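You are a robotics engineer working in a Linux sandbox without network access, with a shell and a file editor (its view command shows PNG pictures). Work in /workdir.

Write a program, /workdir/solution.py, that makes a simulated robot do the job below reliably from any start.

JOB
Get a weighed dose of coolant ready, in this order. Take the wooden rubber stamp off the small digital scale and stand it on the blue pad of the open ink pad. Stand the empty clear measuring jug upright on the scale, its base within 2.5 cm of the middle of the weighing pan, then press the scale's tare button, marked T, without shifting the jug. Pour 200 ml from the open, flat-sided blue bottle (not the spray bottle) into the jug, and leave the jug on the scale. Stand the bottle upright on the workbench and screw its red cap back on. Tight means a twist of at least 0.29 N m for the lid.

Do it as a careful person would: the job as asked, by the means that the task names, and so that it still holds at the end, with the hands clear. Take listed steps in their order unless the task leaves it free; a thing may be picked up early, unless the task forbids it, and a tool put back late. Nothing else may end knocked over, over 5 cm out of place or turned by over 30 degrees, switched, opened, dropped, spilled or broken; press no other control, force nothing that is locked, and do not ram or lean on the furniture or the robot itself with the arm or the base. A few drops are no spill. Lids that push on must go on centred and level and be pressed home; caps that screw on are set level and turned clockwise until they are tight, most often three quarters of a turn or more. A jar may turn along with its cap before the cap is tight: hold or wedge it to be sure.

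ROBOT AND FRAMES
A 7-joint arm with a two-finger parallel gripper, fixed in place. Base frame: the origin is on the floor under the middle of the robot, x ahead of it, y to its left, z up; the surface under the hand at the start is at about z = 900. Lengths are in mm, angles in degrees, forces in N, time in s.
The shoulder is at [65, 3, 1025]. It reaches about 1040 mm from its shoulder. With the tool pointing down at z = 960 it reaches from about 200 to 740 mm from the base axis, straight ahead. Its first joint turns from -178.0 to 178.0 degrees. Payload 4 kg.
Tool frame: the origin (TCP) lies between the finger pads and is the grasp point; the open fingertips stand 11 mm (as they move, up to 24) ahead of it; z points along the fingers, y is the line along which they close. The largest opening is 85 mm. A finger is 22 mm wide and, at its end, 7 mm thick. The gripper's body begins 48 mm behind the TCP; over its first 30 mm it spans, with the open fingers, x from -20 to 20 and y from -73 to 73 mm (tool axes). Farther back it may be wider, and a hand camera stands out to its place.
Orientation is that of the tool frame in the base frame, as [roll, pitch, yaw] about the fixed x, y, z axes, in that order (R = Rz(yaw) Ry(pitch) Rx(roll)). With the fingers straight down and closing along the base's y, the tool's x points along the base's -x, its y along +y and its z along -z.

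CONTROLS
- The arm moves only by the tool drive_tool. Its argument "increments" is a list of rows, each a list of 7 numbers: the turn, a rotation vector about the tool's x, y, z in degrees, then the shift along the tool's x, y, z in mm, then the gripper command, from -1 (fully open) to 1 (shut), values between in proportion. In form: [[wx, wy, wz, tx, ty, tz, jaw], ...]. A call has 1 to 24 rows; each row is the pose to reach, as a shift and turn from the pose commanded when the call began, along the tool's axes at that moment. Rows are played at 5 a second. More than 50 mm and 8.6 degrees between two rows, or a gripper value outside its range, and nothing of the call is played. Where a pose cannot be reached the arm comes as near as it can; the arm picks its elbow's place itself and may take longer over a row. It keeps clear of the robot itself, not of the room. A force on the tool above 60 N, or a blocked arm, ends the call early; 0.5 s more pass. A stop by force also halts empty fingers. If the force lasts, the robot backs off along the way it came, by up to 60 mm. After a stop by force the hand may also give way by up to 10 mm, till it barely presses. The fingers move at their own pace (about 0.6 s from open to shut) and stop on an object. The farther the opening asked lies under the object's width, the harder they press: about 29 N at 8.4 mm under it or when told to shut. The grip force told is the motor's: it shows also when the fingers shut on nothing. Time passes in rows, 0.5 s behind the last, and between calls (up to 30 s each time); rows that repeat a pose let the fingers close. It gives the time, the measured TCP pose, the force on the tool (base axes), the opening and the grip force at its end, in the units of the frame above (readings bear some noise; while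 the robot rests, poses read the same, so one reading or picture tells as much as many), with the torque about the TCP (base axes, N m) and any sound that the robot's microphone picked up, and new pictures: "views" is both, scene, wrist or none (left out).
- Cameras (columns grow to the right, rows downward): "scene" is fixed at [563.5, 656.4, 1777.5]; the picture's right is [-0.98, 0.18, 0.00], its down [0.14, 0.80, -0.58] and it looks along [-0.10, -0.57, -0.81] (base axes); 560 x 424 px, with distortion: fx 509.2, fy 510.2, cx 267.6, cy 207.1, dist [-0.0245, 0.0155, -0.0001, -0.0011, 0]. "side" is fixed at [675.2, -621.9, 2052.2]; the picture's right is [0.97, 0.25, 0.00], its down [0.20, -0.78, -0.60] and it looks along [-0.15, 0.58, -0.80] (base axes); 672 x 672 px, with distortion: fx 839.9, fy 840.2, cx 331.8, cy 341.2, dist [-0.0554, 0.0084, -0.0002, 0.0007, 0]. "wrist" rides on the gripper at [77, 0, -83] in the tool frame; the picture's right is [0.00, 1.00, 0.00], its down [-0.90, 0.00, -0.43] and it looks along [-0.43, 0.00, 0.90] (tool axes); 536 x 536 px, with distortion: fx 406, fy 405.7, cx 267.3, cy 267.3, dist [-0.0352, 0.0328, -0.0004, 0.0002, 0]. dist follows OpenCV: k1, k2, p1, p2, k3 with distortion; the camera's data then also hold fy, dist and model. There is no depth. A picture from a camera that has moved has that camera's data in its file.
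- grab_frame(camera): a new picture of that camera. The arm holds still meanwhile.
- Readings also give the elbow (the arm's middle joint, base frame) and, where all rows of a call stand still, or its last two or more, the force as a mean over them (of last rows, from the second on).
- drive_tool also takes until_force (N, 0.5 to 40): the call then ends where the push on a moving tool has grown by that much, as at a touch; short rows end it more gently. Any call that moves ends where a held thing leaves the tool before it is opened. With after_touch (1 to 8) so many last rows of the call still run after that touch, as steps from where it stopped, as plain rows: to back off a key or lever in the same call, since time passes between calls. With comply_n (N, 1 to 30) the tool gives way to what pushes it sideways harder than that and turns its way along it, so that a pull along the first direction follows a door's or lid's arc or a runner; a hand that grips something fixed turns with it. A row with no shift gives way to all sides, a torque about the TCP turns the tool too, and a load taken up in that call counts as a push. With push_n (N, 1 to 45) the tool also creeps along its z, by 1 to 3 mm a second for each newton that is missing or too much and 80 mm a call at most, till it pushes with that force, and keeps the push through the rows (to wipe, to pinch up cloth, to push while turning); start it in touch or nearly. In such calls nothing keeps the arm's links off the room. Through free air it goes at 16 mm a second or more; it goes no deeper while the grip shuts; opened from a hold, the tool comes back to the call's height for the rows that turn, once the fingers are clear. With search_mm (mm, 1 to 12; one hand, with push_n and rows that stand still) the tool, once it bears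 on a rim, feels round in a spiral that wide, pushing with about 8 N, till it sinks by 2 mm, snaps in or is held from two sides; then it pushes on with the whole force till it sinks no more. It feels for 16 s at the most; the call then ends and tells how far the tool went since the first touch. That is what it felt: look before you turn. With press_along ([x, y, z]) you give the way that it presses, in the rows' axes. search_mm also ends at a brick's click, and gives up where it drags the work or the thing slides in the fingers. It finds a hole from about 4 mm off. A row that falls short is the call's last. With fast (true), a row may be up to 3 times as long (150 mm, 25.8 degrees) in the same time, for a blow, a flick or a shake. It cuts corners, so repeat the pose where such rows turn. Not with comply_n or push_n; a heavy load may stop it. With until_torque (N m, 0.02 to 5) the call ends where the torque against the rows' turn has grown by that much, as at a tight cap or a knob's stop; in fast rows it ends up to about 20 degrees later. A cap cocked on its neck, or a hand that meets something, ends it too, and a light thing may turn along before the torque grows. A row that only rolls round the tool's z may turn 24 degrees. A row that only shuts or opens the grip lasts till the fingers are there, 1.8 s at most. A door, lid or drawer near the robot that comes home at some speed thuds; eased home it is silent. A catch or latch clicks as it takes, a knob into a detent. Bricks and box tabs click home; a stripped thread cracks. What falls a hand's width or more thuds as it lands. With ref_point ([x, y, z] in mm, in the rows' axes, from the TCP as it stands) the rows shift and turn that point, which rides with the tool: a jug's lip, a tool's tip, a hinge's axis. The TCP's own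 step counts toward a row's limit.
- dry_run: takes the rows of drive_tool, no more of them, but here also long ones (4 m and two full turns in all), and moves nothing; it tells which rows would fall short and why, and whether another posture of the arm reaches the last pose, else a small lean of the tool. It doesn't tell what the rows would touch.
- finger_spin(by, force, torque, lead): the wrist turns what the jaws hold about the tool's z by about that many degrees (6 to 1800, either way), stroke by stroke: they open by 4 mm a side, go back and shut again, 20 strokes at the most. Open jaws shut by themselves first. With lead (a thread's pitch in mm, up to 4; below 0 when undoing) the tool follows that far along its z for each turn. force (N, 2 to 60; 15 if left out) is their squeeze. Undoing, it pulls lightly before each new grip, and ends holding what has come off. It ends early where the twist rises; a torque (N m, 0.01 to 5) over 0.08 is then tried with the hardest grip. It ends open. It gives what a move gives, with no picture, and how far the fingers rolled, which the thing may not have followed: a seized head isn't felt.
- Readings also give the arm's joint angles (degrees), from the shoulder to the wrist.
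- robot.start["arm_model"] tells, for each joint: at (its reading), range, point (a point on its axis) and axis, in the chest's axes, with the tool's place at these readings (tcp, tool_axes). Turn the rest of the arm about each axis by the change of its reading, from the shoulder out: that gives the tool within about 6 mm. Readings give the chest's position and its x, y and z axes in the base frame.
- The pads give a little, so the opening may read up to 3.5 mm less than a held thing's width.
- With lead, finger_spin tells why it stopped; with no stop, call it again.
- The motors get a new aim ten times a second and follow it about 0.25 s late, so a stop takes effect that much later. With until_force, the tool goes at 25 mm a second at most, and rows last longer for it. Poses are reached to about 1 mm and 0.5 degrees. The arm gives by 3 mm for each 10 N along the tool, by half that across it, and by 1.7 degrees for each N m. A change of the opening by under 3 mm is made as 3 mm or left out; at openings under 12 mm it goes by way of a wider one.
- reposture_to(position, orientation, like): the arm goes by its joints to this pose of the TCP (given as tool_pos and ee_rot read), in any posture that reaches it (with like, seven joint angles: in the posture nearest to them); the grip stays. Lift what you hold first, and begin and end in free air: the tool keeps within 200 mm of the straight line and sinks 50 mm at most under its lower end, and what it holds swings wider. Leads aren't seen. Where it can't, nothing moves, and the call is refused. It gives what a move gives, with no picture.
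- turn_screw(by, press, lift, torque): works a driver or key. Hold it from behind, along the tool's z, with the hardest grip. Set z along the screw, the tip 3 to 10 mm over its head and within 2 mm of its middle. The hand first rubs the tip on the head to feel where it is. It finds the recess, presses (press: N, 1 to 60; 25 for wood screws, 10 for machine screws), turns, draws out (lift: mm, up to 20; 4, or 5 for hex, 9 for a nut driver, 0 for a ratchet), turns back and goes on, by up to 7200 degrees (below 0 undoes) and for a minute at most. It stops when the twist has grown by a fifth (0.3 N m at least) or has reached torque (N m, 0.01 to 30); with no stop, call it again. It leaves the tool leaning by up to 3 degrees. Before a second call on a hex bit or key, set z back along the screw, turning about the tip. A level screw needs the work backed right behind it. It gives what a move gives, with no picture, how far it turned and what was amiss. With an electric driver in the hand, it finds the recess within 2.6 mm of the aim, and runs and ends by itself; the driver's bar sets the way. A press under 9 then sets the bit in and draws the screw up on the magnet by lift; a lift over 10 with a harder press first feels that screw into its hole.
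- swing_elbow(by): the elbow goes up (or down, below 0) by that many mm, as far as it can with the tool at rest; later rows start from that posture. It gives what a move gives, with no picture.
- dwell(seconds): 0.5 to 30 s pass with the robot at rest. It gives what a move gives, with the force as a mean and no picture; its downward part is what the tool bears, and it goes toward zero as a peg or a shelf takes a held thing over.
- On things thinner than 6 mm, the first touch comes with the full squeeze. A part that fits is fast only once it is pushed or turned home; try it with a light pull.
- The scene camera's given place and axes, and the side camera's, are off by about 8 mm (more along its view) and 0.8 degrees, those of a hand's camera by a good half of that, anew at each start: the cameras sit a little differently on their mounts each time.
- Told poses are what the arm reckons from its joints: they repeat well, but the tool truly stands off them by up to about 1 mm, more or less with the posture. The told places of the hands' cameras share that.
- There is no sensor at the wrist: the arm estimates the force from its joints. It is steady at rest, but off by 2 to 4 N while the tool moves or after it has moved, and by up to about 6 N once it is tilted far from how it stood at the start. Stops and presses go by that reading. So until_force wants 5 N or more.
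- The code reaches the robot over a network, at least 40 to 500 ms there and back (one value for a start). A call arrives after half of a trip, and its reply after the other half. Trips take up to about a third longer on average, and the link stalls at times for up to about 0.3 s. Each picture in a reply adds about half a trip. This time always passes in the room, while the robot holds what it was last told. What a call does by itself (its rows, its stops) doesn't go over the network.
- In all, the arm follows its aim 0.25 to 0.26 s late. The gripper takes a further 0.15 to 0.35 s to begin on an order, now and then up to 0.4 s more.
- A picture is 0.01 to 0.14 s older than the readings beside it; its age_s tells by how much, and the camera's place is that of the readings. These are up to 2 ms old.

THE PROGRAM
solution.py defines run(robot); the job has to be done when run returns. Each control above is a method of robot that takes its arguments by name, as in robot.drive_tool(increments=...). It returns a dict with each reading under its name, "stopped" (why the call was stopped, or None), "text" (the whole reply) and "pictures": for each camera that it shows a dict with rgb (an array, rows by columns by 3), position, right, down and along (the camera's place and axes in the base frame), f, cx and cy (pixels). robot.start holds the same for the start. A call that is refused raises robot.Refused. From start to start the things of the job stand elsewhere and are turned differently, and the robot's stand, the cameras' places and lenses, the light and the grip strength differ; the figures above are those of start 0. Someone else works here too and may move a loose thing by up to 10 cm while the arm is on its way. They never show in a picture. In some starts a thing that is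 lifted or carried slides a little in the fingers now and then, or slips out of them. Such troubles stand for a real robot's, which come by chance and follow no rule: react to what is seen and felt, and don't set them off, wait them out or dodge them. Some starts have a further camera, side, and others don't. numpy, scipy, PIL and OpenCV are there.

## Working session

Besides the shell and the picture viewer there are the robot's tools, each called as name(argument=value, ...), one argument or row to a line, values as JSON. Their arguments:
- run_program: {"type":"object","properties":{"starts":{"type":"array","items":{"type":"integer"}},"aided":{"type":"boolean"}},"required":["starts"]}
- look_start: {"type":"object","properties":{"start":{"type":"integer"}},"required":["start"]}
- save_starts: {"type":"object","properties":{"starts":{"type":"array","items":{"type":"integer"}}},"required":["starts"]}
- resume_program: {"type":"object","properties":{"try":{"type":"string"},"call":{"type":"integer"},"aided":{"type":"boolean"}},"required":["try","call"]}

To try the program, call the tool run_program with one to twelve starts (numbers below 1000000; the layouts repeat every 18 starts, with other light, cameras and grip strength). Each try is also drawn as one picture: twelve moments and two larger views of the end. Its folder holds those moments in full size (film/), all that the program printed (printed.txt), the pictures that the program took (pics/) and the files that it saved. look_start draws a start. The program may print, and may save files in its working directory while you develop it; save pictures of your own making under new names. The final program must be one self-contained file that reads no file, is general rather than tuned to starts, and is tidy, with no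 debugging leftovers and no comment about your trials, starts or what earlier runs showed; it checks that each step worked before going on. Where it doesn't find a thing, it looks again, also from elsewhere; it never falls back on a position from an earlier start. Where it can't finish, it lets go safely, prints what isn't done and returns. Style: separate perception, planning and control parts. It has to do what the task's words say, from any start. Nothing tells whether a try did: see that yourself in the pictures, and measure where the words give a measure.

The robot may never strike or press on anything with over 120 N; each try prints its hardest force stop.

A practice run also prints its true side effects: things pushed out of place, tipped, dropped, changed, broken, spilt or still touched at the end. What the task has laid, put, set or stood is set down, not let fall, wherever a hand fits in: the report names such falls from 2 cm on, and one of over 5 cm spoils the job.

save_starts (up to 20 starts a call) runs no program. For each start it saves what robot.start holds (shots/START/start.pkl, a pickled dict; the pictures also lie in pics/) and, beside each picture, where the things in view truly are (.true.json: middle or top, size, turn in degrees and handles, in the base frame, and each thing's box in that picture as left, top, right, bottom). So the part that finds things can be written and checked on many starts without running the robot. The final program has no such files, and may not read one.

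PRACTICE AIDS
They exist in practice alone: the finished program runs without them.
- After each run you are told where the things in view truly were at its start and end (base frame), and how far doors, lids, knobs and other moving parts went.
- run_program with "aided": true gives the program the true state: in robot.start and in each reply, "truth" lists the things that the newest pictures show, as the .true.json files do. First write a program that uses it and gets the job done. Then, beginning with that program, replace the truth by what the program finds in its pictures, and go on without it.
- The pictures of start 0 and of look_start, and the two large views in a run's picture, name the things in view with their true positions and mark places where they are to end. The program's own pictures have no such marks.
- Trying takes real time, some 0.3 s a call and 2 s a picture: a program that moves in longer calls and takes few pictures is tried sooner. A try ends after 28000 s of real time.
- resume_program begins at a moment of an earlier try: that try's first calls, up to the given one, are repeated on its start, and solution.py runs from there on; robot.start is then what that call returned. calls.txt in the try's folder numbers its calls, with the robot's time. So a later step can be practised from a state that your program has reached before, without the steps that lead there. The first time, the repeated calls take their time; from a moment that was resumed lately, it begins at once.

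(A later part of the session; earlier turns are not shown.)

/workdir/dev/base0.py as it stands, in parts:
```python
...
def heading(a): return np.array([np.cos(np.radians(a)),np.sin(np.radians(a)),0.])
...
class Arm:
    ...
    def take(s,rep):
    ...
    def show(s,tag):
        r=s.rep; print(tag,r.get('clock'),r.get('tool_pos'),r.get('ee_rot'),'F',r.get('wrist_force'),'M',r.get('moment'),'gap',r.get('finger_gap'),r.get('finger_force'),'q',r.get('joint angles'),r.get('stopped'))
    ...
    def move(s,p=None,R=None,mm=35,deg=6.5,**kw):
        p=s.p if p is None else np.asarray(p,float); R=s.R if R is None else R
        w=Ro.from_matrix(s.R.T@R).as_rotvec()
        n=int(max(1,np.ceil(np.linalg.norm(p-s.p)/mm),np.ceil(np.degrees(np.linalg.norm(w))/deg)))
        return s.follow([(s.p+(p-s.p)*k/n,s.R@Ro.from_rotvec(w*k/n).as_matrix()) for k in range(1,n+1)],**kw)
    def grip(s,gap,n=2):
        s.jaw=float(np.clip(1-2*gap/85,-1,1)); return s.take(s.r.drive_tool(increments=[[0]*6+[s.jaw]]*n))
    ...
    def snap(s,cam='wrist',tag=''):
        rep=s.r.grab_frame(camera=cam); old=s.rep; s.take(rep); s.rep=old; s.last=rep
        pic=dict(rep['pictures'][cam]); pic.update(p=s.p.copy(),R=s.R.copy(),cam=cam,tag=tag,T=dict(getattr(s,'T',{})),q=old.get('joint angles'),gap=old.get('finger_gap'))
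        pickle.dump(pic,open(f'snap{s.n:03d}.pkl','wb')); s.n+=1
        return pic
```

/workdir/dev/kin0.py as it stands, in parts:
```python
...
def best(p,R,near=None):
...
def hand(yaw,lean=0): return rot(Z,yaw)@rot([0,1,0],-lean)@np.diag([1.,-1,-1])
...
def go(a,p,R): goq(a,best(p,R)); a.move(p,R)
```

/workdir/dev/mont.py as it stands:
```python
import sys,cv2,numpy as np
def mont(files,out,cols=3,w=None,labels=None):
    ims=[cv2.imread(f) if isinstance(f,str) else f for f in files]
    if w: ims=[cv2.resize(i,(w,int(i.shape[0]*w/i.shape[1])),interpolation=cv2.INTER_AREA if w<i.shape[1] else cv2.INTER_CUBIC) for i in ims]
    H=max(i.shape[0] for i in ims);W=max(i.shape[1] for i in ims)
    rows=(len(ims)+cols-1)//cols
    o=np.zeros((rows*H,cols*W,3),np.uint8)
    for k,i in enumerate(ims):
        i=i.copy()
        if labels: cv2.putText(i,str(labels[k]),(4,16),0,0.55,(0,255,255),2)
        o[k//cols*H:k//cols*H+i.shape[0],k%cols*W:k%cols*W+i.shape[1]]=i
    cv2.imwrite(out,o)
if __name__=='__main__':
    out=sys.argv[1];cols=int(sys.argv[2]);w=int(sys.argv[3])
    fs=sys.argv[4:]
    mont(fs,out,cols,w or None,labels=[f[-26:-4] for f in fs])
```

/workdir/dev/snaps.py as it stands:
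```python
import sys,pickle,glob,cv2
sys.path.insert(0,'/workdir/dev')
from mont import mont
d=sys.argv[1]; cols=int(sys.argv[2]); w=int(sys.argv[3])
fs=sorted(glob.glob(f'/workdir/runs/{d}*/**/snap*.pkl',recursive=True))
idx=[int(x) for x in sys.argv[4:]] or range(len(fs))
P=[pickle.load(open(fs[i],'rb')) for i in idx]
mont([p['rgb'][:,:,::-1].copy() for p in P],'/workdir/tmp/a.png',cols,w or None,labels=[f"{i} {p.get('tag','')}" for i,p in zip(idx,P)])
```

run_program(
  starts=[0],
  aided=true,
)

```text
start 0: the program ran to its end; ended at 91 s after 66 calls; force stops 0; side effects: none; picture: runs/005_start0/film.png
truly, at the start (base frame, mm): rubber stamp middle [464.0, -70.0, 957.0], turned 0.0 degrees; ink top [736.0, 27.0, 914.0], turned 1.0 degrees; measuring jug middle [752.0, 316.0, 972.0], turned 0.0 degrees; bench scale pan top [464.0, -70.0, 918.0], turned -90.0 degrees; bench scale tare button middle [360.0, -125.0, 919.0], slid to -0.0 (shut 0.0, open 2.0); coolant bottle middle [432.0, 174.0, 1011.0], turned 97.0 degrees; workbench top top [646.0, -20.0, 900.0], turned -90.0 degrees; bench scale middle [446.0, -70.0, 909.0], turned -90.0 degrees; lid middle [380.0, 270.0, 911.0], turned 0.0 degrees
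truly, at the end (base frame, mm): rubber stamp middle [737.0, 27.0, 953.0], turned 1.0 degrees; ink top [736.0, 27.0, 914.0], turned 0.0 degrees; measuring jug middle [490.0, -71.0, 990.0], turned -5.0 degrees; bench scale pan top [464.0, -70.0, 918.0], turned -90.0 degrees; bench scale tare button middle [360.0, -125.0, 919.0], slid to -0.0 (shut 0.0, open 2.0); coolant bottle middle [432.0, 174.0, 1011.0], turned 97.0 degrees; workbench top top [646.0, -20.0, 900.0], turned -90.0 degrees; lid middle [380.0, 270.0, 911.0], turned 0.0 degrees; folder clamp middle [637.0, 420.0, 1064.0], turned to 80.0 degrees (shut 0.0, open 80.0); folder bending handle middle [427.0, 420.0, 962.0], turned to -0.0 degrees (shut 0.0, open 100.0); bench scale middle [446.0, -70.0, 909.0], turned -90.0 degrees
truly, parts that move: bench scale tare button slides from 0 (shut) to 2 (open) mm: -0 at the start, -0 to 1.6 on the way, -0 at the end; degreaser bottle trigger turns from 0 (shut) to 20 (open) degrees: -0 at the start, -0 to -0 on the way, -0 at the end; folder clamp turns from 0 (shut) to 80 (open) degrees: 80 at the start, 80 to 80 on the way, 80 at the end; folder bending handle turns from 0 (shut) to 100 (open) degrees: -0 at the start, -0 to -0 on the way, -0 at the end; top right parts cabinet drawer slides from 0 (shut) to 125 (open) mm: 0 at the start, 0 to 0 on the way, 0 at the end; middle right parts cabinet drawer slides from 0 (shut) to 125 (open) mm: 0 at the start, 0 to 0 on the way, 0 at the end; bottom right parts cabinet drawer slides from 0 (shut) to 125 (open) mm: 0 at the start, 0 to 0 on the way, 0 at the end
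80.0, 998.0]]}
{'name': 'measuring jug', 'centre': [487.0, -73.0, 990.0], 'size': [173.0, 120.0, 145.0], 'yaw': -4.0, 'tilt': 0, 'foot_top_z': [918.0, 1063.0], 'handles': [[567.0, -79.0, 998.0]]}
pre 57.8 [352.3, -129.7, 960.4] [-180.0, -11.9, 28.0] F [-0.4, 1.2, 0.2] M [-0.11, 0.1, -0.08] gap 0.0 22.6 q [-21.5, 3.6, 13.6, 121.8, -14.9, 50.2, 72.1] None
press 59.7 [355.5, -127.6, 943.9] [-180.0, -11.9, 28.0] F [0.7, -0.4, 2.0] M [0.04, 0.26, 0.05] gap 0.0 19.1 q [-21.5, 5.4, 13.2, 123.5, -16.2, 46.8, 73.2] stopped in row 1: the force on the tool changed by as much as was asked; the commanded pose now lies on the row's line, as far along as the tool got
clock: 59.7
tool_pos: [355.5, -127.6, 943.9]
ee_rot: [-180.0, -11.9, 28.0]
wrist_force: [0.7, -0.4, 2.0]
moment: [0.04, 0.26, 0.05]
finger_gap: 0.0
finger_force: 19.1
joint angles: [-21.5, 5.4, 13.2, 123.5, -16.2, 46.8, 73.2]
elbow: [95.9, -20.2, 1444.0]
joints allow a turn about the tool's z of: [250.0, -100.0]
chest position: [0.1, 0.1, 1024.8]
chest axes: [[1.0, 0.0, 0.0], [0.0, 1.0, 0.0], [0.0, 0.0, 1.0]]
heard: click
stopped in row 1: the force on the tool changed by as much as was asked; the commanded pose now lies on the row's line, as far along as the tool got
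at neck 74.4 [432.0, 173.5, 1122.7] [179.9, -0.2, 97.1] F [-1.5, 0.6, -1.0] M [-0.05, -0.12, -0.07] gap 55.2 0.0 q [12.0, 14.0, -17.2, 76.9, 4.0, 89.5, 68.3] None
dwell 76.0 [432.0, 173.6, 1123.0] [179.8, -0.2, 97.1] F [-1.6, 0.6, -1.0] M [-0.05, -0.12, -0.05] gap 55.2 0.1 q [12.0, 14.0, -17.2, 76.9, 4.0, 89.5, 68.3] None
grip 77.8 [432.1, 173.7, 1123.1] [179.9, -0.2, 97.1] F [-1.0, 0.6, -1.2] M [-0.07, -0.04, -0.04] gap 34.0 28.9 q [12.0, 14.1, -17.2, 76.8, 4.0, 89.6, 68.3] None
lifted 80.5 [431.4, 173.7, 1137.2] [179.9, -0.2, 97.1] F [-1.0, 1.4, -11.9] M [-0.18, -0.07, 0.0] gap 34.0 29.0 q [12.2, 14.0, -17.3, 74.3, 4.0, 92.2, 68.3] None
{'name': 'coolant bottle', 'centre': [431.0, 174.0, 1026.0], 'size': [117.0, 58.0, 223.0], 'yaw': 97.0, 'tilt': 0, 'foot_top_z': [914.0, 1137.0]}
lifted 86.3 [431.4, 173.7, 1137.2] [179.9, -0.2, 97.1] F [-1.0, 1.5, -11.9] M [-0.19, -0.05, -0.02] gap 34.0 28.6 q [12.2, 14.0, -17.3, 74.3, 4.0, 92.2, 68.3] None
{'name': 'coolant bottle', 'centre': [431.0, 174.0, 1026.0], 'size': [117.0, 58.0, 223.0], 'yaw': 97.0, 'tilt': 0, 'foot_top_z': [914.0, 1137.0]}
down 87.2 [432.0, 173.6, 1123.0] [179.9, -0.2, 97.1] F [-2.0, 0.7, -9.0] M [-0.13, -0.31, -0.01] gap 34.0 28.7 q [12.0, 14.0, -17.3, 76.8, 4.0, 89.6, 68.3] None
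```

```bash
cd /workdir; cat runs/005*/printed.txt | grep -v -e ^chest -e ^elbow; python3 dev/snaps.py 005 5 380
```

```text
over stamp 10.7 [464.2, -69.8, 1099.9] [179.9, 0.0, 0.0] F [0.6, 2.0, 0.8] M [-0.27, 0.08, 0.06] gap 85.2 0.0 q [-7.6, 13.2, 3.1, 81.3, -0.6, 85.4, 10.7] None
grip 16.0 [463.4, -69.5, 982.3] [179.9, 0.0, 0.0] F [1.6, -1.1, 0.0] M [0.13, 0.35, 0.03] gap 31.2 28.7 q [-9.9, 17.3, 0.0, 98.1, 0.1, 64.5, 9.8] None
lift 17.3 [463.5, -70.1, 1060.2] [179.9, 0.0, 0.0] F [0.7, -0.8, -2.1] M [0.08, 0.17, 0.01] gap 31.2 28.3 q [-9.8, 14.0, 0.2, 87.7, 0.0, 78.3, 10.0] None
over ink 20.3 [736.5, 27.8, 999.6] [-179.7, 0.0, 0.1] F [0.0, -1.0, -1.0] M [0.09, 0.1, -0.01] gap 31.2 28.9 q [2.1, 64.5, 0.6, 6.5, -0.9, 109.1, -2.1] None
down 22.4 [736.4, 26.6, 978.0] [-179.6, -0.3, 0.1] F [0.2, 0.3, -0.6] M [-0.06, 0.1, 0.0] gap 31.2 29.1 q [2.0, 60.2, 0.3, 19.9, -0.7, 99.6, -1.9] stopped in row 1: the force on the tool changed by as much as was asked; the commanded pose now lies on the row's line, as far along as the tool got
clock: 22.4
tool_pos: [736.4, 26.6, 978.0]
ee_rot: [-179.6, -0.3, 0.1]
wrist_force: [0.2, 0.3, -0.6]
moment: [-0.06, 0.1, 0.0]
finger_gap: 31.2
finger_force: 29.1
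joint angles: [2.0, 60.2, 0.3, 19.9, -0.7, 99.6, -1.9]
joints allow a turn about the tool's z of: [180.0, -180.0]
stopped in row 1: the force on the tool changed by as much as was asked; the commanded pose now lies on the row's line, as far along as the tool got
pre 32.7 [689.5, 259.3, 1117.4] [-175.9, -24.6, -11.6] F [-0.5, 0.3, -2.5] M [0.02, -0.04, -0.02] gap 70.8 0.0 q [28.7, 36.7, 2.6, 46.7, 10.5, 74.8, -38.5] None
at 35.7 [728.4, 258.2, 1034.7] [-175.5, -25.0, -12.2] F [-1.1, -1.7, -0.6] M [0.24, 0.02, 0.06] gap 39.6 0.0 q [26.3, 42.2, 0.8, 51.7, 12.1, 63.8, -40.2] None
grip 37.7 [728.0, 258.3, 1034.5] [-175.5, -25.0, -12.1] F [-0.5, -0.4, -0.7] M [0.06, 0.14, 0.01] gap 6.0 28.8 q [26.3, 42.2, 0.8, 51.8, 12.1, 63.7, -40.2] None
lift 38.9 [737.3, 228.5, 1054.5] [-175.6, -24.9, -12.1] F [-0.8, 1.6, -3.9] M [-0.3, -0.04, -0.22] gap 6.0 28.4 q [23.0, 41.5, 0.2, 49.5, 11.1, 66.2, -36.5] None
lift 40.5 [707.6, 98.9, 1164.7] [-175.6, -24.8, -12.0] F [0.5, 0.2, -4.2] M [-0.09, 0.1, -0.05] gap 6.0 28.2 q [10.3, 31.2, -1.7, 47.8, 6.7, 76.5, -22.8] None
{'name': 'measuring jug', 'centre': [736.0, 153.0, 1104.0], 'size': [173.0, 120.0, 145.0], 'yaw': -5.0, 'tilt': 1, 'foot_top_z': [1030.0, 1177.0], 'handles': [[816.0, 146.0, 1111.0]]}
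over 44.7 [458.4, -127.6, 1065.1] [-175.7, -25.1, -12.2] F [1.4, -0.6, -2.4] M [0.06, 0.36, 0.0] gap 6.0 27.8 q [-23.5, -0.7, 1.6, 109.5, -13.0, 48.4, 20.5] None
down 46.2 [458.6, -127.4, 1052.8] [-175.6, -24.9, -12.1] F [0.8, 0.9, 0.4] M [-0.03, 0.37, -0.12] gap 6.0 27.6 q [-23.4, 0.0, 1.7, 111.1, -13.5, 46.2, 21.3] stopped in row 1: the force on the tool changed by as much as was asked; the commanded pose now lies on the row's line, as far along as the tool got
{'name': 'measuring jug', 'centre': [487.0, -73.0, 991.0], 'size': [173.0, 120.0, 145.0], 'yaw': -5.0, 'tilt': 1, 'foot_top_z': [917.0, 1065.0], 'handles': [[567.0, -80.0, 998.0]]}
{'name': 'measuring jug', 'centre': [487.0, -73.0, 990.0], 'size': [173.0, 120.0, 145.0], 'yaw': -4.0, 'tilt': 0, 'foot_top_z': [918.0, 1063.0], 'handles': [[567.0, -79.0, 998.0]]}
pre 57.8 [352.3, -129.7, 960.4] [-180.0, -11.9, 28.0] F [-0.4, 1.2, 0.2] M [-0.11, 0.1, -0.08] gap 0.0 22.6 q [-21.5, 3.6, 13.6, 121.8, -14.9, 50.2, 72.1] None
press 59.7 [355.5, -127.6, 943.9] [-180.0, -11.9, 28.0] F [0.7, -0.4, 2.0] M [0.04, 0.26, 0.05] gap 0.0 19.1 q [-21.5, 5.4, 13.2, 123.5, -16.2, 46.8, 73.2] stopped in row 1: the force on the tool changed by as much as was asked; the commanded pose now lies on the row's line, as far along as the tool got
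clock: 59.7
tool_pos: [355.5, -127.6, 943.9]
ee_rot: [-180.0, -11.9, 28.0]
wrist_force: [0.7, -0.4, 2.0]
moment: [0.04, 0.26, 0.05]
finger_gap: 0.0
finger_force: 19.1
joint angles: [-21.5, 5.4, 13.2, 123.5, -16.2, 46.8, 73.2]
joints allow a turn about the tool's z of: [250.0, -100.0]
heard: click
stopped in row 1: the force on the tool changed by as much as was asked; the commanded pose now lies on the row's line, as far along as the tool got
at neck 74.4 [432.0, 173.5, 1122.7] [179.9, -0.2, 97.1] F [-1.5, 0.6, -1.0] M [-0.05, -0.12, -0.07] gap 55.2 0.0 q [12.0, 14.0, -17.2, 76.9, 4.0, 89.5, 68.3] None
dwell 76.0 [432.0, 173.6, 1123.0] [179.8, -0.2, 97.1] F [-1.6, 0.6, -1.0] M [-0.05, -0.12, -0.05] gap 55.2 0.1 q [12.0, 14.0, -17.2, 76.9, 4.0, 89.5, 68.3] None
grip 77.8 [432.1, 173.7, 1123.1] [179.9, -0.2, 97.1] F [-1.0, 0.6, -1.2] M [-0.07, -0.04, -0.04] gap 34.0 28.9 q [12.0, 14.1, -17.2, 76.8, 4.0, 89.6, 68.3] None
lifted 80.5 [431.4, 173.7, 1137.2] [179.9, -0.2, 97.1] F [-1.0, 1.4, -11.9] M [-0.18, -0.07, 0.0] gap 34.0 29.0 q [12.2, 14.0, -17.3, 74.3, 4.0, 92.2, 68.3] None
{'name': 'coolant bottle', 'centre': [431.0, 174.0, 1026.0], 'size': [117.0, 58.0, 223.0], 'yaw': 97.0, 'tilt': 0, 'foot_top_z': [914.0, 1137.0]}
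lifted 86.3 [431.4, 173.7, 1137.2] [179.9, -0.2, 97.1] F [-1.0, 1.5, -11.9] M [-0.19, -0.05, -0.02] gap 34.0 28.6 q [12.2, 14.0, -17.3, 74.3, 4.0, 92.2, 68.3] None
{'name': 'coolant bottle', 'centre': [431.0, 174.0, 1026.0], 'size': [117.0, 58.0, 223.0], 'yaw': 97.0, 'tilt': 0, 'foot_top_z': [914.0, 1137.0]}
down 87.2 [432.0, 173.6, 1123.0] [179.9, -0.2, 97.1] F [-2.0, 0.7, -9.0] M [-0.13, -0.31, -0.01] gap 34.0 28.7 q [12.0, 14.0, -17.3, 76.8, 4.0, 89.6, 68.3] None
```

View /workdir/tmp/a.png

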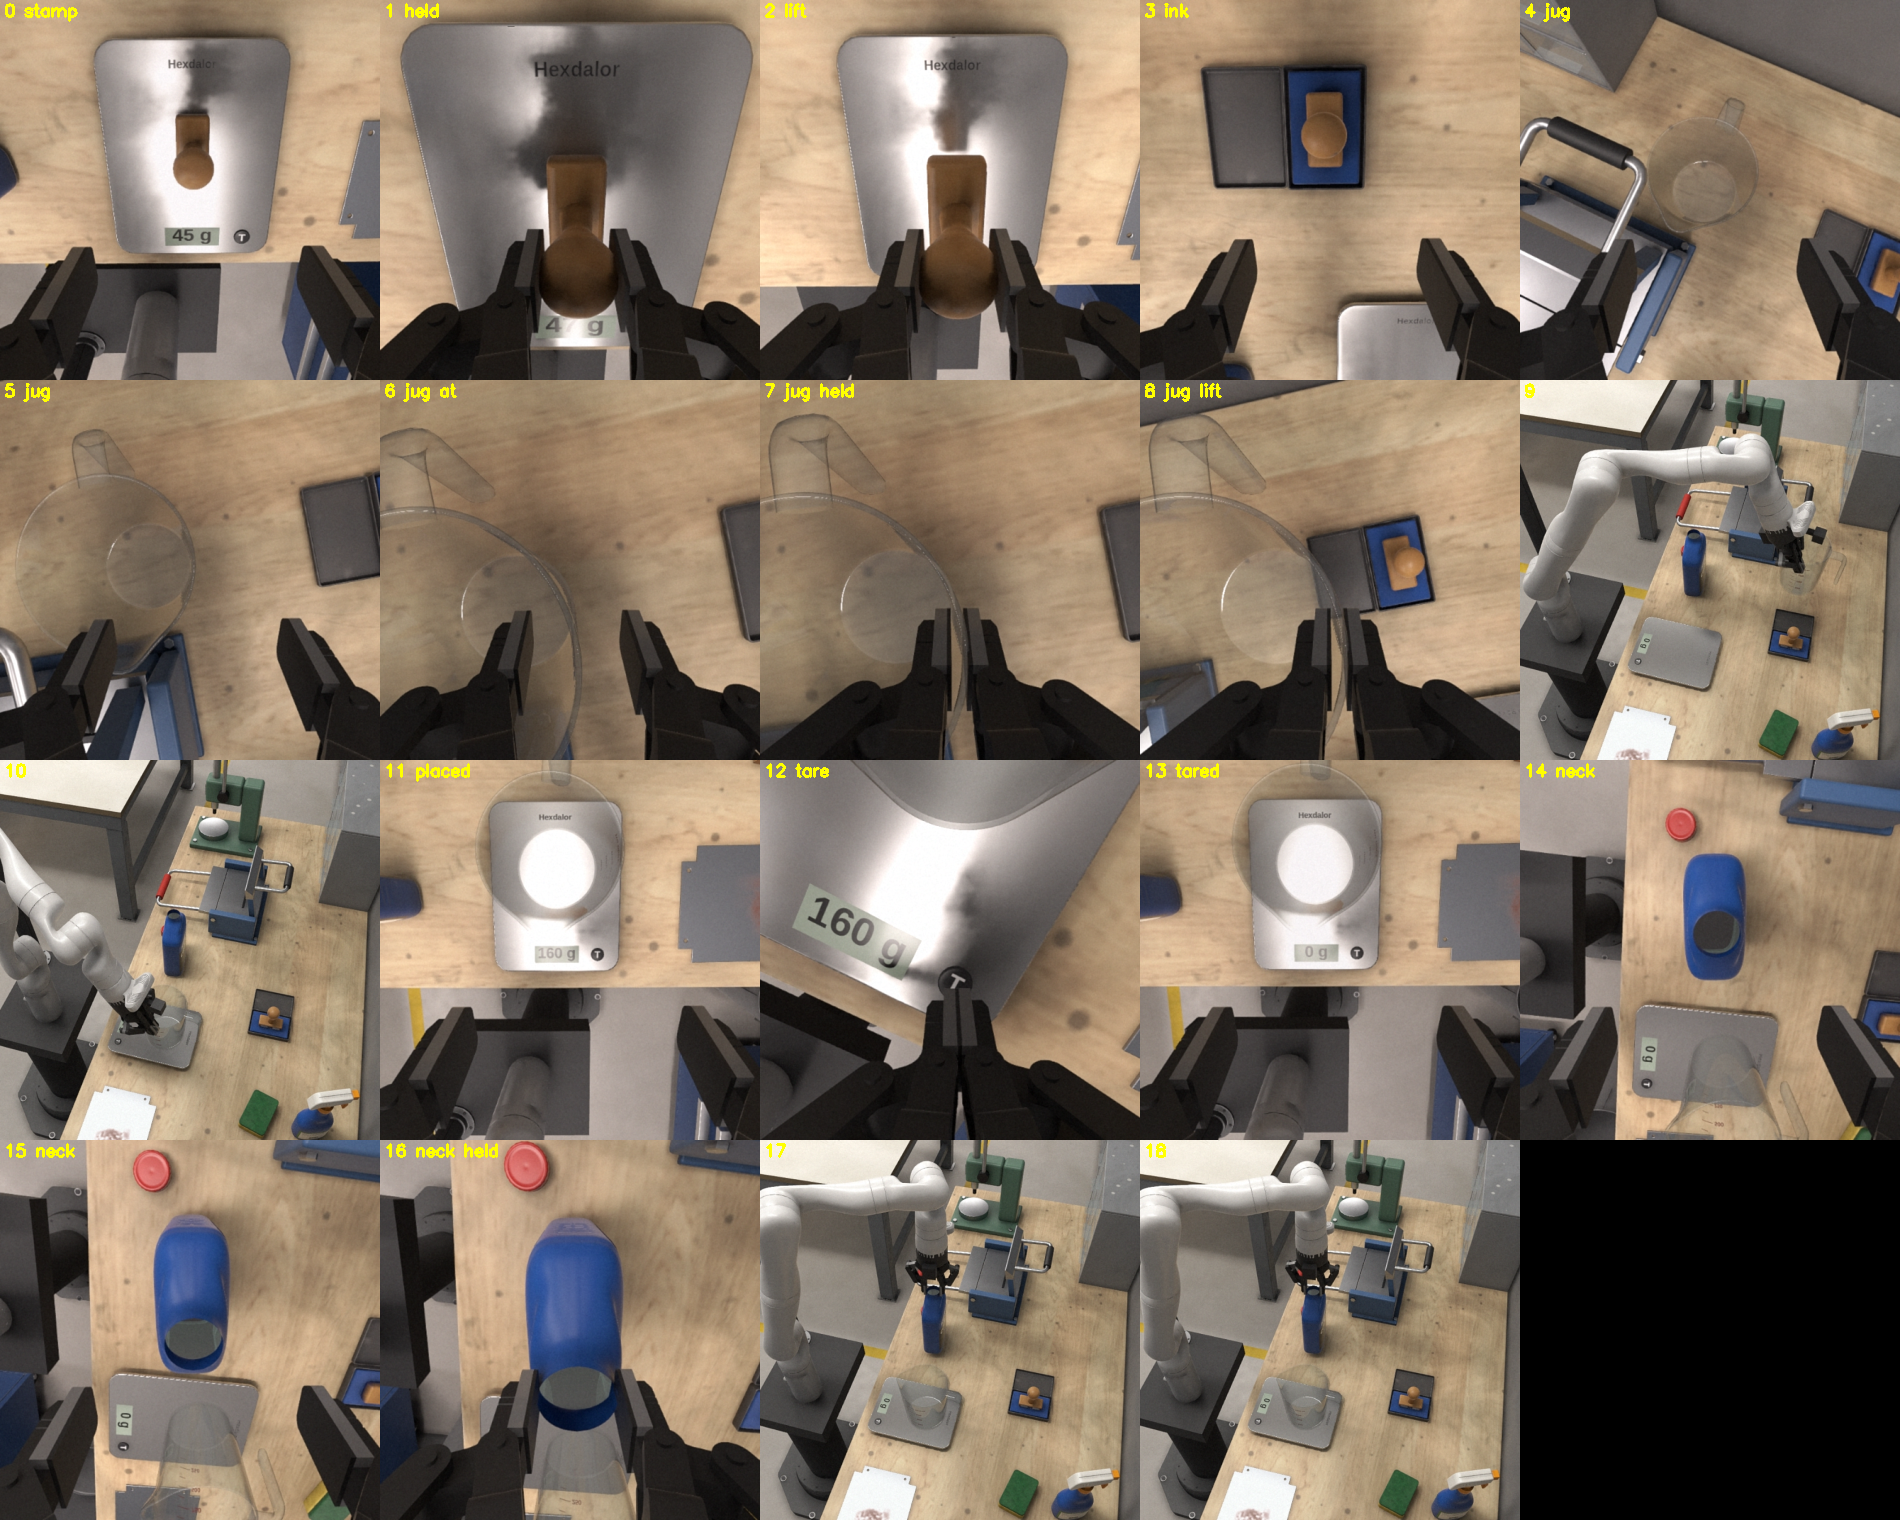

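```bash
cd /workdir; cat > dev/e4.py <<'E'
def run(robot):
    a=Arm(robot)
    B=np.array([432,174,900.]); hd=-83; R=hand(hd,80); g=B+Z*125-heading(hd)*24
    go(a,g-R[:,2]*90+Z*200,hand(hd,50)); a.show('up')
    a.move(g-R[:,2]*100+Z*60,hand(hd,80)); a.snap(tag='pre'); a.move(g-R[:,2]*80,R); a.show('pre'); a.snap(tag='pre')
    a.move(g,R); a.move(g,R); a.show('at'); a.grip(0,4); a.show('grip'); a.snap(tag='grip')
    Rg=a.R.copy(); lip=Rg.T@(B+Z*218+heading(hd)*17-a.p)
    a.move(a.p+Z*20); a.show('lift'); a.snap(tag='lift'); print(a.T['coolant bottle'])
    a.move(a.p+Z*100); a.snap('side'); print(a.T['coolant bottle'])
    J=np.array([473,-72,1063.]); h=heading(-90)
    def pose(t):
        R=hand(-90,80-t); th=np.radians(t)
        back=np.interp(t,[0,30,45],[120,45,15]); up=np.interp(t,[0,30,45,60,90],[130,125,108,85,55])
        return J-h*back+Z*up-R@lip,R
    a.move(*pose(0))
    for t in [15,30,40,45,50,53,56,59,61,63,65,67,69]:
        a.move(*pose(t),deg=2); a.show(t); a.snap(tag=f'{t}'); print(a.T['coolant bottle']['centre'],a.T['coolant bottle']['tilt'])
        if 'heard' in a.rep['text']: print(a.rep['text'].split('heard')[1])
        if t>=53:
            a.take(robot.dwell(seconds=4)); a.snap(tag=f'{t} +4s')
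    a.snap('side');a.snap('scene')
    a.move(*pose(45),deg=2); a.snap(tag='back'); print(a.T['measuring jug'])
E
cat dev/base0.py dev/kin0.py dev/e4.py > solution.py; fc-list | head; find / -name "*.ttf" 2>/dev/null | head -5
```

```text
(no output)
```

resume_program(
  try="005_start0",
  call=66,
  aided=true,
)

```text
start 0: the program crashed; ended at 91 s after 0 calls; force stops 0; side effects: none; picture: runs/006_start0/film.png
truly, at the start (base frame, mm): rubber stamp middle [464.0, -70.0, 957.0], turned 0.0 degrees; ink top [736.0, 27.0, 914.0], turned 1.0 degrees; measuring jug middle [752.0, 316.0, 972.0], turned 0.0 degrees; bench scale pan top [464.0, -70.0, 918.0], turned -90.0 degrees; bench scale tare button middle [360.0, -125.0, 919.0], slid to -0.0 (shut 0.0, open 2.0); coolant bottle middle [432.0, 174.0, 1011.0], turned 97.0 degrees; workbench top top [646.0, -20.0, 900.0], turned -90.0 degrees; bench scale middle [446.0, -70.0, 909.0], turned -90.0 degrees; lid middle [380.0, 270.0, 911.0], turned 0.0 degrees
truly, at the end (base frame, mm): rubber stamp middle [737.0, 27.0, 953.0], turned 1.0 degrees; ink top [736.0, 27.0, 914.0], turned 0.0 degrees; measuring jug middle [490.0, -71.0, 990.0], turned -5.0 degrees; bench scale pan top [464.0, -70.0, 918.0], turned -90.0 degrees; bench scale tare button middle [360.0, -125.0, 919.0], slid to -0.0 (shut 0.0, open 2.0); coolant bottle middle [432.0, 174.0, 1011.0], turned 97.0 degrees; workbench top top [646.0, -20.0, 900.0], turned -90.0 degrees; lid middle [380.0, 270.0, 911.0], turned 0.0 degrees; folder clamp middle [637.0, 420.0, 1064.0], turned to 80.0 degrees (shut 0.0, open 80.0); folder bending handle middle [427.0, 420.0, 962.0], turned to -0.0 degrees (shut 0.0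, open 100.0); bench scale middle [446.0, -70.0, 909.0], turned -90.0 degrees
truly, parts that move: bench scale tare button slides from 0 (shut) to 2 (open) mm: -0 at the start, -0 to 1.6 on the way, -0 at the end; degreaser bottle trigger turns from 0 (shut) to 20 (open) degrees: -0 at the start, -0 to -0 on the way, -0 at the end; folder clamp turns from 0 (shut) to 80 (open) degrees: 80 at the start, 80 to 80 on the way, 80 at the end; folder bending handle turns from 0 (shut) to 100 (open) degrees: -0 at the start, -0 to -0 on the way, -0 at the end; top right parts cabinet drawer slides from 0 (shut) to 125 (open) mm: 0 at the start, 0 to 0 on the way, 0 at the end; middle right parts cabinet drawer slides from 0 (shut) to 125 (open) mm: 0 at the start, 0 to 0 on the way, 0 at the end; bottom right parts cabinet drawer slides from 0 (shut) to 125 (open) mm: 0 at the start, 0 to 0 on the way, 0 at the end
Traceback (most recent call last):
  File "solution.py", line 93, in run
    go(a,g-R[:,2]*90+Z*200,hand(hd,50)); a.show('up')
    ~~^^^^^^^^^^^^^^^^^^^^^^^^^^^^^^^^^
  File "solution.py", line 89, in go
    def go(a,p,R): goq(a,best(p,R)); a.move(p,R)
                         ~~~~^^^^^
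  File "solution.py", line 72, in best
    return max(out,key=lambda x:x[0])[1]
           ~~~^^^^^^^^^^^^^^^^^^^^^^^
ValueError: max() iterable argument is empty
```

```bash
cd /workdir; cat runs/006*/printed.txt | head -14; python3 dev/snaps.py 006 6 300
```

```text
Traceback (most recent call last):
  File "solution.py", line 93, in run
    go(a,g-R[:,2]*90+Z*200,hand(hd,50)); a.show('up')
    ~~^^^^^^^^^^^^^^^^^^^^^^^^^^^^^^^^^
  File "solution.py", line 89, in go
    def go(a,p,R): goq(a,best(p,R)); a.move(p,R)
                         ~~~~^^^^^
  File "solution.py", line 72, in best
    return max(out,key=lambda x:x[0])[1]
  File "/workdir/dev/snaps.py", line 8, in <module>
    mont([p['rgb'][:,:,::-1].copy() for p in P],'/workdir/tmp/a.png',cols,w or None,labels=[f"{i} {p.get('tag','')}" for i,p in zip(idx,P)])
    ~~~~^^^^^^^^^^^^^^^^^^^^^^^^^^^^^^^^^^^^^^^^^^^^^^^^^^^^^^^^^^^^^^^^^^^^^^^^^^^^^^^^^^^^^^^^^^^^^^^^^^^^^^^^^^^^^^^^^^^^^^^^^^^^^^^^^^^^
  File "/workdir/dev/mont.py", line 5, in mont
    H=max(i.shape[0] for i in ims);W=max(i.shape[1] for i in ims)
ValueError: max() iterable argument is empty
```

View /workdir/tmp/a.png

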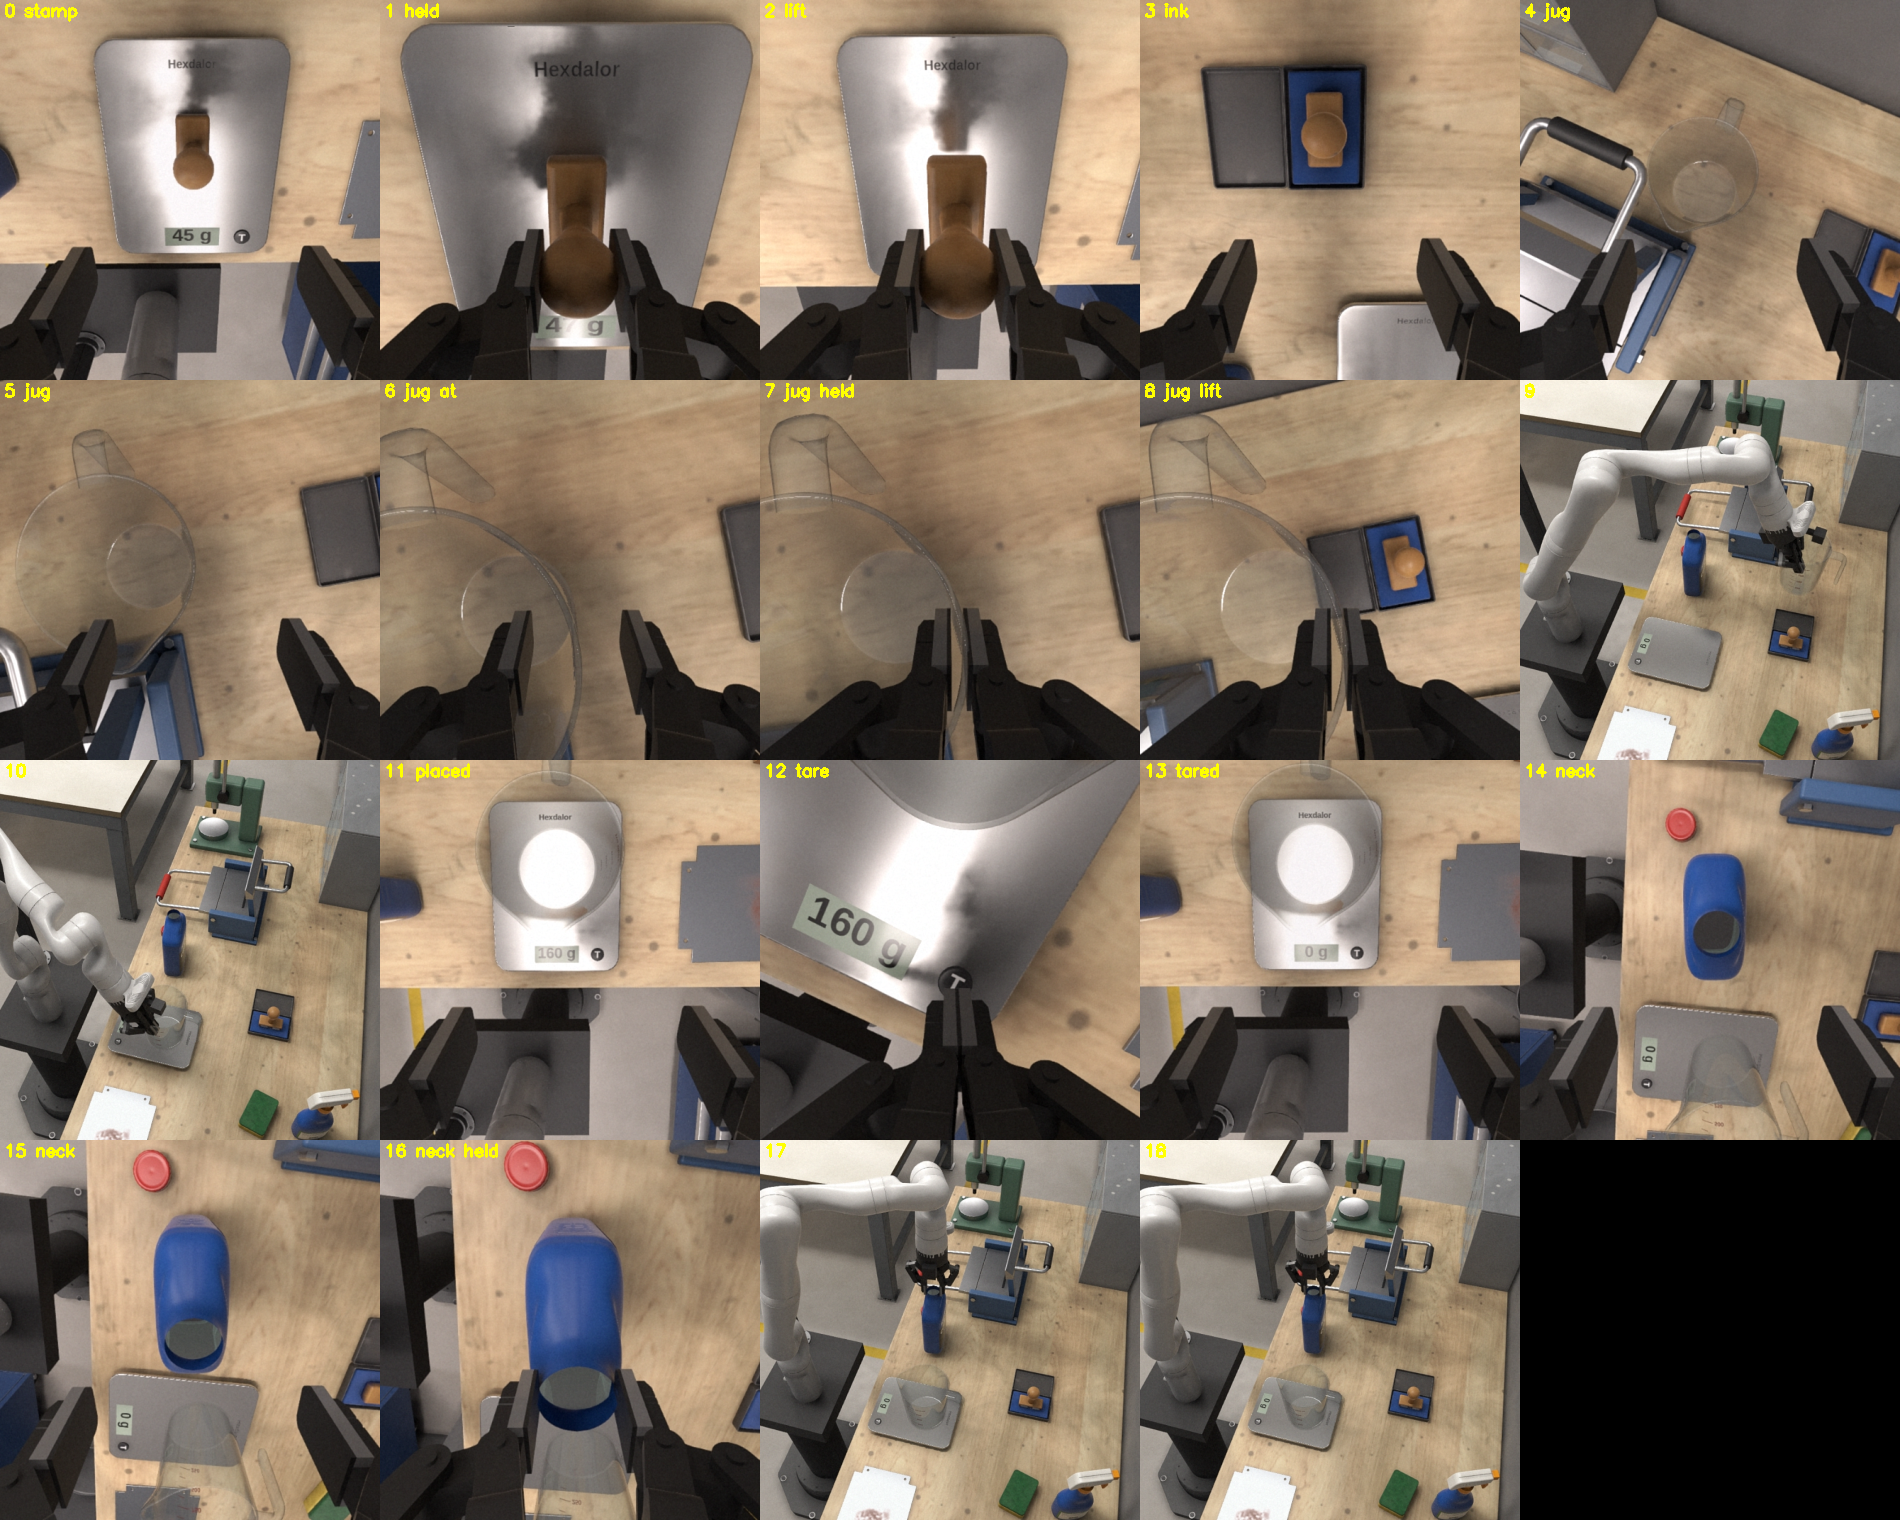

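```bash
cd /workdir; rm tmp/a.png; sed -i 's/go(a,g-R\[:,2\]\*90+Z\*200,hand(hd,50))/go(a,B+Z*330,hand(hd,30))/; s/a.move(g-R\[:,2\]\*100+Z\*60,hand(hd,80))/a.move(g-R[:,2]*60+Z*160,hand(hd,70)); a.move(g-R[:,2]*80+Z*60,hand(hd,80))/' dev/e4.py; cat dev/base0.py dev/kin0.py dev/e4.py > solution.py; python3 -c "
from solution import *
B=np.array([432,174,900.]); hd=-83; R=hand(hd,80); g=B+Z*125-heading(hd)*24
for p,r in [(B+Z*330,hand(hd,30)),(g-R[:,2]*60+Z*160,hand(hd,70)),(g-R[:,2]*80,R),(g,R)]: print(best(p,r))
"
```

```text
[ 63.03  29.61  46.21  47.08   9.44 118.06 -98.56]
[ 76.98  61.81  77.86  39.43  12.41 122.79 -85.5 ]
[  80.12   73.94   63.7    50.75   13.56  115.91 -105.08]
[  84.92   75.79   74.9    70.66    6.94   98.76 -100.86]
```

resume_program(
  try="005_start0",
  call=66,
  aided=true,
)

```text
start 0: the program ran to its end; ended at 176 s after 64 calls; force stops 0; side effects: oil is still touched; picture: runs/007_start0/film.png
truly, at the start (base frame, mm): rubber stamp middle [464.0, -70.0, 957.0], turned 0.0 degrees; ink top [736.0, 27.0, 914.0], turned 1.0 degrees; measuring jug middle [752.0, 316.0, 972.0], turned 0.0 degrees; bench scale pan top [464.0, -70.0, 918.0], turned -90.0 degrees; bench scale tare button middle [360.0, -125.0, 919.0], slid to -0.0 (shut 0.0, open 2.0); coolant bottle middle [432.0, 174.0, 1011.0], turned 97.0 degrees; workbench top top [646.0, -20.0, 900.0], turned -90.0 degrees; bench scale middle [446.0, -70.0, 909.0], turned -90.0 degrees; lid middle [380.0, 270.0, 911.0], turned 0.0 degrees
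truly, at the end (base frame, mm): rubber stamp middle [737.0, 27.0, 953.0], turned 1.0 degrees; ink top [736.0, 27.0, 914.0], turned 0.0 degrees; measuring jug middle [493.0, -106.0, 990.0], turned -6.0 degrees; bench scale pan top [464.0, -70.0, 918.0], turned -90.0 degrees; bench scale tare button middle [360.0, -125.0, 919.0], slid to -0.0 (shut 0.0, open 2.0); coolant bottle middle [473.0, 13.0, 1104.0], turned 90.0 degrees; workbench top top [646.0, -20.0, 900.0], turned -90.0 degrees; bench scale middle [446.0, -70.0, 909.0], turned -90.0 degrees; lid middle [380.0, 270.0, 911.0], turned 0.0 degrees; ink pad middle [736.0, 63.0, 908.0], turned 0.0 degrees; folder clamp middle [637.0, 420.0, 1064.0], turned to 80.0 degrees (shut 0.0, open 80.0); folder bending handle middle [427.0, 420.0, 962.0], turned to -0.0 degrees (shut 0.0, open 100.0); sponge middle [746.0, -220.0, 916.0]
truly, parts that move: bench scale tare button slides from 0 (shut) to 2 (open) mm: -0 at the start, -0 to -0 on the way, -0 at the end; folder clamp turns from 0 (shut) to 80 (open) degrees: 80 at the start, 80 to 80 on the way, 80 at the end; folder bending handle turns from 0 (shut) to 100 (open) degrees: -0 at the start, -0 to -0 on the way, -0 at the end
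2 28.7 q [75.6, 56.7, 80.9, 76.8, 9.1, 91.4, -91.2] None
[473.0, 54.0, 1092.0] 15
30 119.4 [473.8, 54.9, 1128.8] [-179.9, -50.3, -90.2] F [3.1, 2.0, -12.7] M [-0.56, 0.68, -0.14] gap 57.2 28.6 q [73.1, 46.5, 81.7, 75.7, 4.3, 91.9, -86.6] None
[474.0, 41.0, 1104.0] 30
40 121.3 [473.5, 43.9, 1132.2] [179.6, -39.4, -89.9] F [3.3, 2.0, -12.3] M [-0.25, 0.71, -0.18] gap 57.2 28.5 q [70.4, 39.5, 80.8, 75.4, 0.3, 92.5, -83.9] None
[473.0, 23.0, 1103.0] 8
45 122.7 [473.4, 36.5, 1134.8] [-179.8, -35.5, -90.0] F [1.5, 1.4, -13.2] M [-0.38, 0.47, -0.02] gap 57.2 28.8 q [69.6, 36.6, 80.7, 75.9, -0.9, 91.8, -82.9] None
[474.0, 18.0, 1104.0] 12
50 124.1 [473.4, 40.3, 1135.5] [179.7, -29.8, -89.7] F [2.6, -0.1, -13.0] M [-0.08, 0.53, -0.15] gap 57.2 28.0 q [67.4, 34.0, 79.4, 74.7, -3.8, 93.4, -81.7] None
[473.0, 23.0, 1103.0] 15
53 125.3 [473.7, 42.2, 1136.0] [-179.9, -27.3, -89.9] F [3.0, 0.8, -13.4] M [-0.26, 0.64, -0.16] gap 57.2 28.5 q [66.8, 32.7, 79.1, 74.6, -5.2, 93.5, -81.5] None
[474.0, 26.0, 1102.0] 16
56 131.2 [473.1, 41.7, 1136.0] [-179.8, -23.9, -90.5] F [1.9, 0.5, -12.4] M [-0.09, 0.52, -0.02] gap 57.2 28.4 q [65.5, 31.1, 78.5, 74.5, -7.0, 94.1, -81.2] None
[473.0, 26.0, 1102.0] 16
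59 137.2 [473.1, 43.4, 1137.4] [-179.9, -20.9, -89.9] F [2.5, 0.5, -12.1] M [-0.16, 0.57, 0.02] gap 57.2 28.1 q [64.2, 29.7, 77.7, 74.2, -8.5, 94.5, -80.3] None
[473.0, 28.0, 1102.0] 16
61 143.0 [473.3, 43.9, 1138.1] [179.8, -19.0, -89.8] F [2.3, 0.2, -12.0] M [0.04, 0.56, 0.02] gap 57.2 29.2 q [63.0, 29.1, 77.1, 73.7, -9.6, 95.2, -79.6] None
[473.0, 29.0, 1102.0] 16
63 149.0 [473.7, 43.6, 1139.7] [180.0, -16.6, -90.3] F [1.2, -0.7, -11.5] M [0.04, 0.34, 0.03] gap 57.2 28.5 q [61.8, 28.0, 76.7, 73.5, -11.0, 95.6, -79.4] None
[474.0, 29.0, 1103.0] 16
65 154.8 [473.2, 44.2, 1140.9] [-179.7, -15.1, -89.8] F [0.7, -0.2, -10.7] M [0.08, 0.31, -0.07] gap 57.2 28.8 q [61.6, 27.0, 76.5, 73.8, -11.6, 95.4, -78.8] None
[473.0, 30.0, 1104.0] 16
67 160.7 [472.9, 43.4, 1142.8] [179.9, -13.0, -89.9] F [2.7, 0.4, -11.8] M [0.01, 0.56, -0.02] gap 57.2 28.9 q [59.8, 26.4, 75.8, 73.2, -13.1, 96.4, -78.1] None
[473.0, 30.0, 1105.0] 15
69 166.7 [474.3, 44.0, 1144.1] [179.7, -10.9, -89.9] F [1.2, -0.3, -11.9] M [0.05, 0.21, -0.05] gap 57.2 28.5 q [57.9, 26.1, 74.9, 72.5, -14.6, 97.3, -77.3] None
[474.0, 31.0, 1106.0] 15
{'name': 'measuring jug', 'centre': [493.0, -106.0, 990.0], 'size': [173.0, 120.0, 145.0], 'yaw': -6.0, 'tilt': 0, 'foot_top_z': [918.0, 1063.0], 'handles': [[573.0, -114.0, 998.0]]}
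```

```bash
cd /workdir; cat runs/007*/printed.txt | head -14; python3 dev/snaps.py 007 6 300
```

```text
up 102.2 [432.4, 173.7, 1229.0] [179.9, -30.3, -82.8] F [1.3, 0.2, -2.1] M [-0.11, 0.39, 0.0] gap 85.2 0.0 q [69.2, 31.4, 61.8, 48.9, 3.2, 117.3, -92.3] None
pre 106.4 [419.8, 275.7, 1038.0] [-180.0, -80.3, -83.1] F [2.1, 0.2, -0.8] M [-0.21, 0.58, -0.08] gap 85.2 0.1 q [83.0, 77.2, 76.1, 52.3, 6.5, 114.9, -97.7] None
at 108.6 [429.2, 198.1, 1025.9] [179.4, -80.1, -82.3] F [3.9, 2.7, -3.5] M [-0.63, 0.75, -0.4] gap 85.2 0.1 q [86.4, 74.9, 76.4, 72.2, 7.4, 98.6, -99.5] None
grip 110.4 [429.2, 197.7, 1025.7] [179.3, -80.1, -82.2] F [4.1, 2.8, -3.2] M [-0.61, 0.73, -0.33] gap 57.2 29.2 q [86.5, 74.9, 76.4, 72.4, 7.4, 98.5, -99.5] None
lift 111.6 [429.1, 197.8, 1044.9] [179.0, -79.7, -81.9] F [3.8, 0.2, -13.0] M [-0.33, 0.7, -0.39] gap 57.2 28.7 q [86.7, 73.6, 78.2, 71.8, 7.9, 99.1, -97.3] None
{'name': 'coolant bottle', 'centre': [432.0, 174.0, 1031.0], 'size': [117.0, 58.0, 223.0], 'yaw': 97.0, 'tilt': 0, 'foot_top_z': [919.0, 1143.0]}
{'name': 'coolant bottle', 'centre': [432.0, 174.0, 1131.0], 'size': [117.0, 58.0, 223.0], 'yaw': 97.0, 'tilt': 0, 'foot_top_z': [1019.0, 1243.0]}
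15 117.0 [472.5, 73.6, 1112.4] [-179.2, -64.8, -90.9] F [3.5, 1.3, -11.4] M [-0.3, 0.65, -0.31] gap 57.2 28.7 q [75.6, 56.7, 80.9, 76.8, 9.1, 91.4, -91.2] None
[473.0, 54.0, 1092.0] 15
30 119.4 [473.8, 54.9, 1128.8] [-179.9, -50.3, -90.2] F [3.1, 2.0, -12.7] M [-0.56, 0.68, -0.14] gap 57.2 28.6 q [73.1, 46.5, 81.7, 75.7, 4.3, 91.9, -86.6] None
[474.0, 41.0, 1104.0] 30
40 121.3 [473.5, 43.9, 1132.2] [179.6, -39.4, -89.9] F [3.3, 2.0, -12.3] M [-0.25, 0.71, -0.18] gap 57.2 28.5 q [70.4, 39.5, 80.8, 75.4, 0.3, 92.5, -83.9] None
[473.0, 23.0, 1103.0] 8
45 122.7 [473.4, 36.5, 1134.8] [-179.8, -35.5, -90.0] F [1.5, 1.4, -13.2] M [-0.38, 0.47, -0.02] gap 57.2 28.8 q [69.6, 36.6, 80.7, 75.9, -0.9, 91.8, -82.9] None
```

```bash
cd /workdir; python3 dev/snaps.py 007 5 360 1 2 5 6 7 9 10 24 26 27
```

```text
(no output)
```

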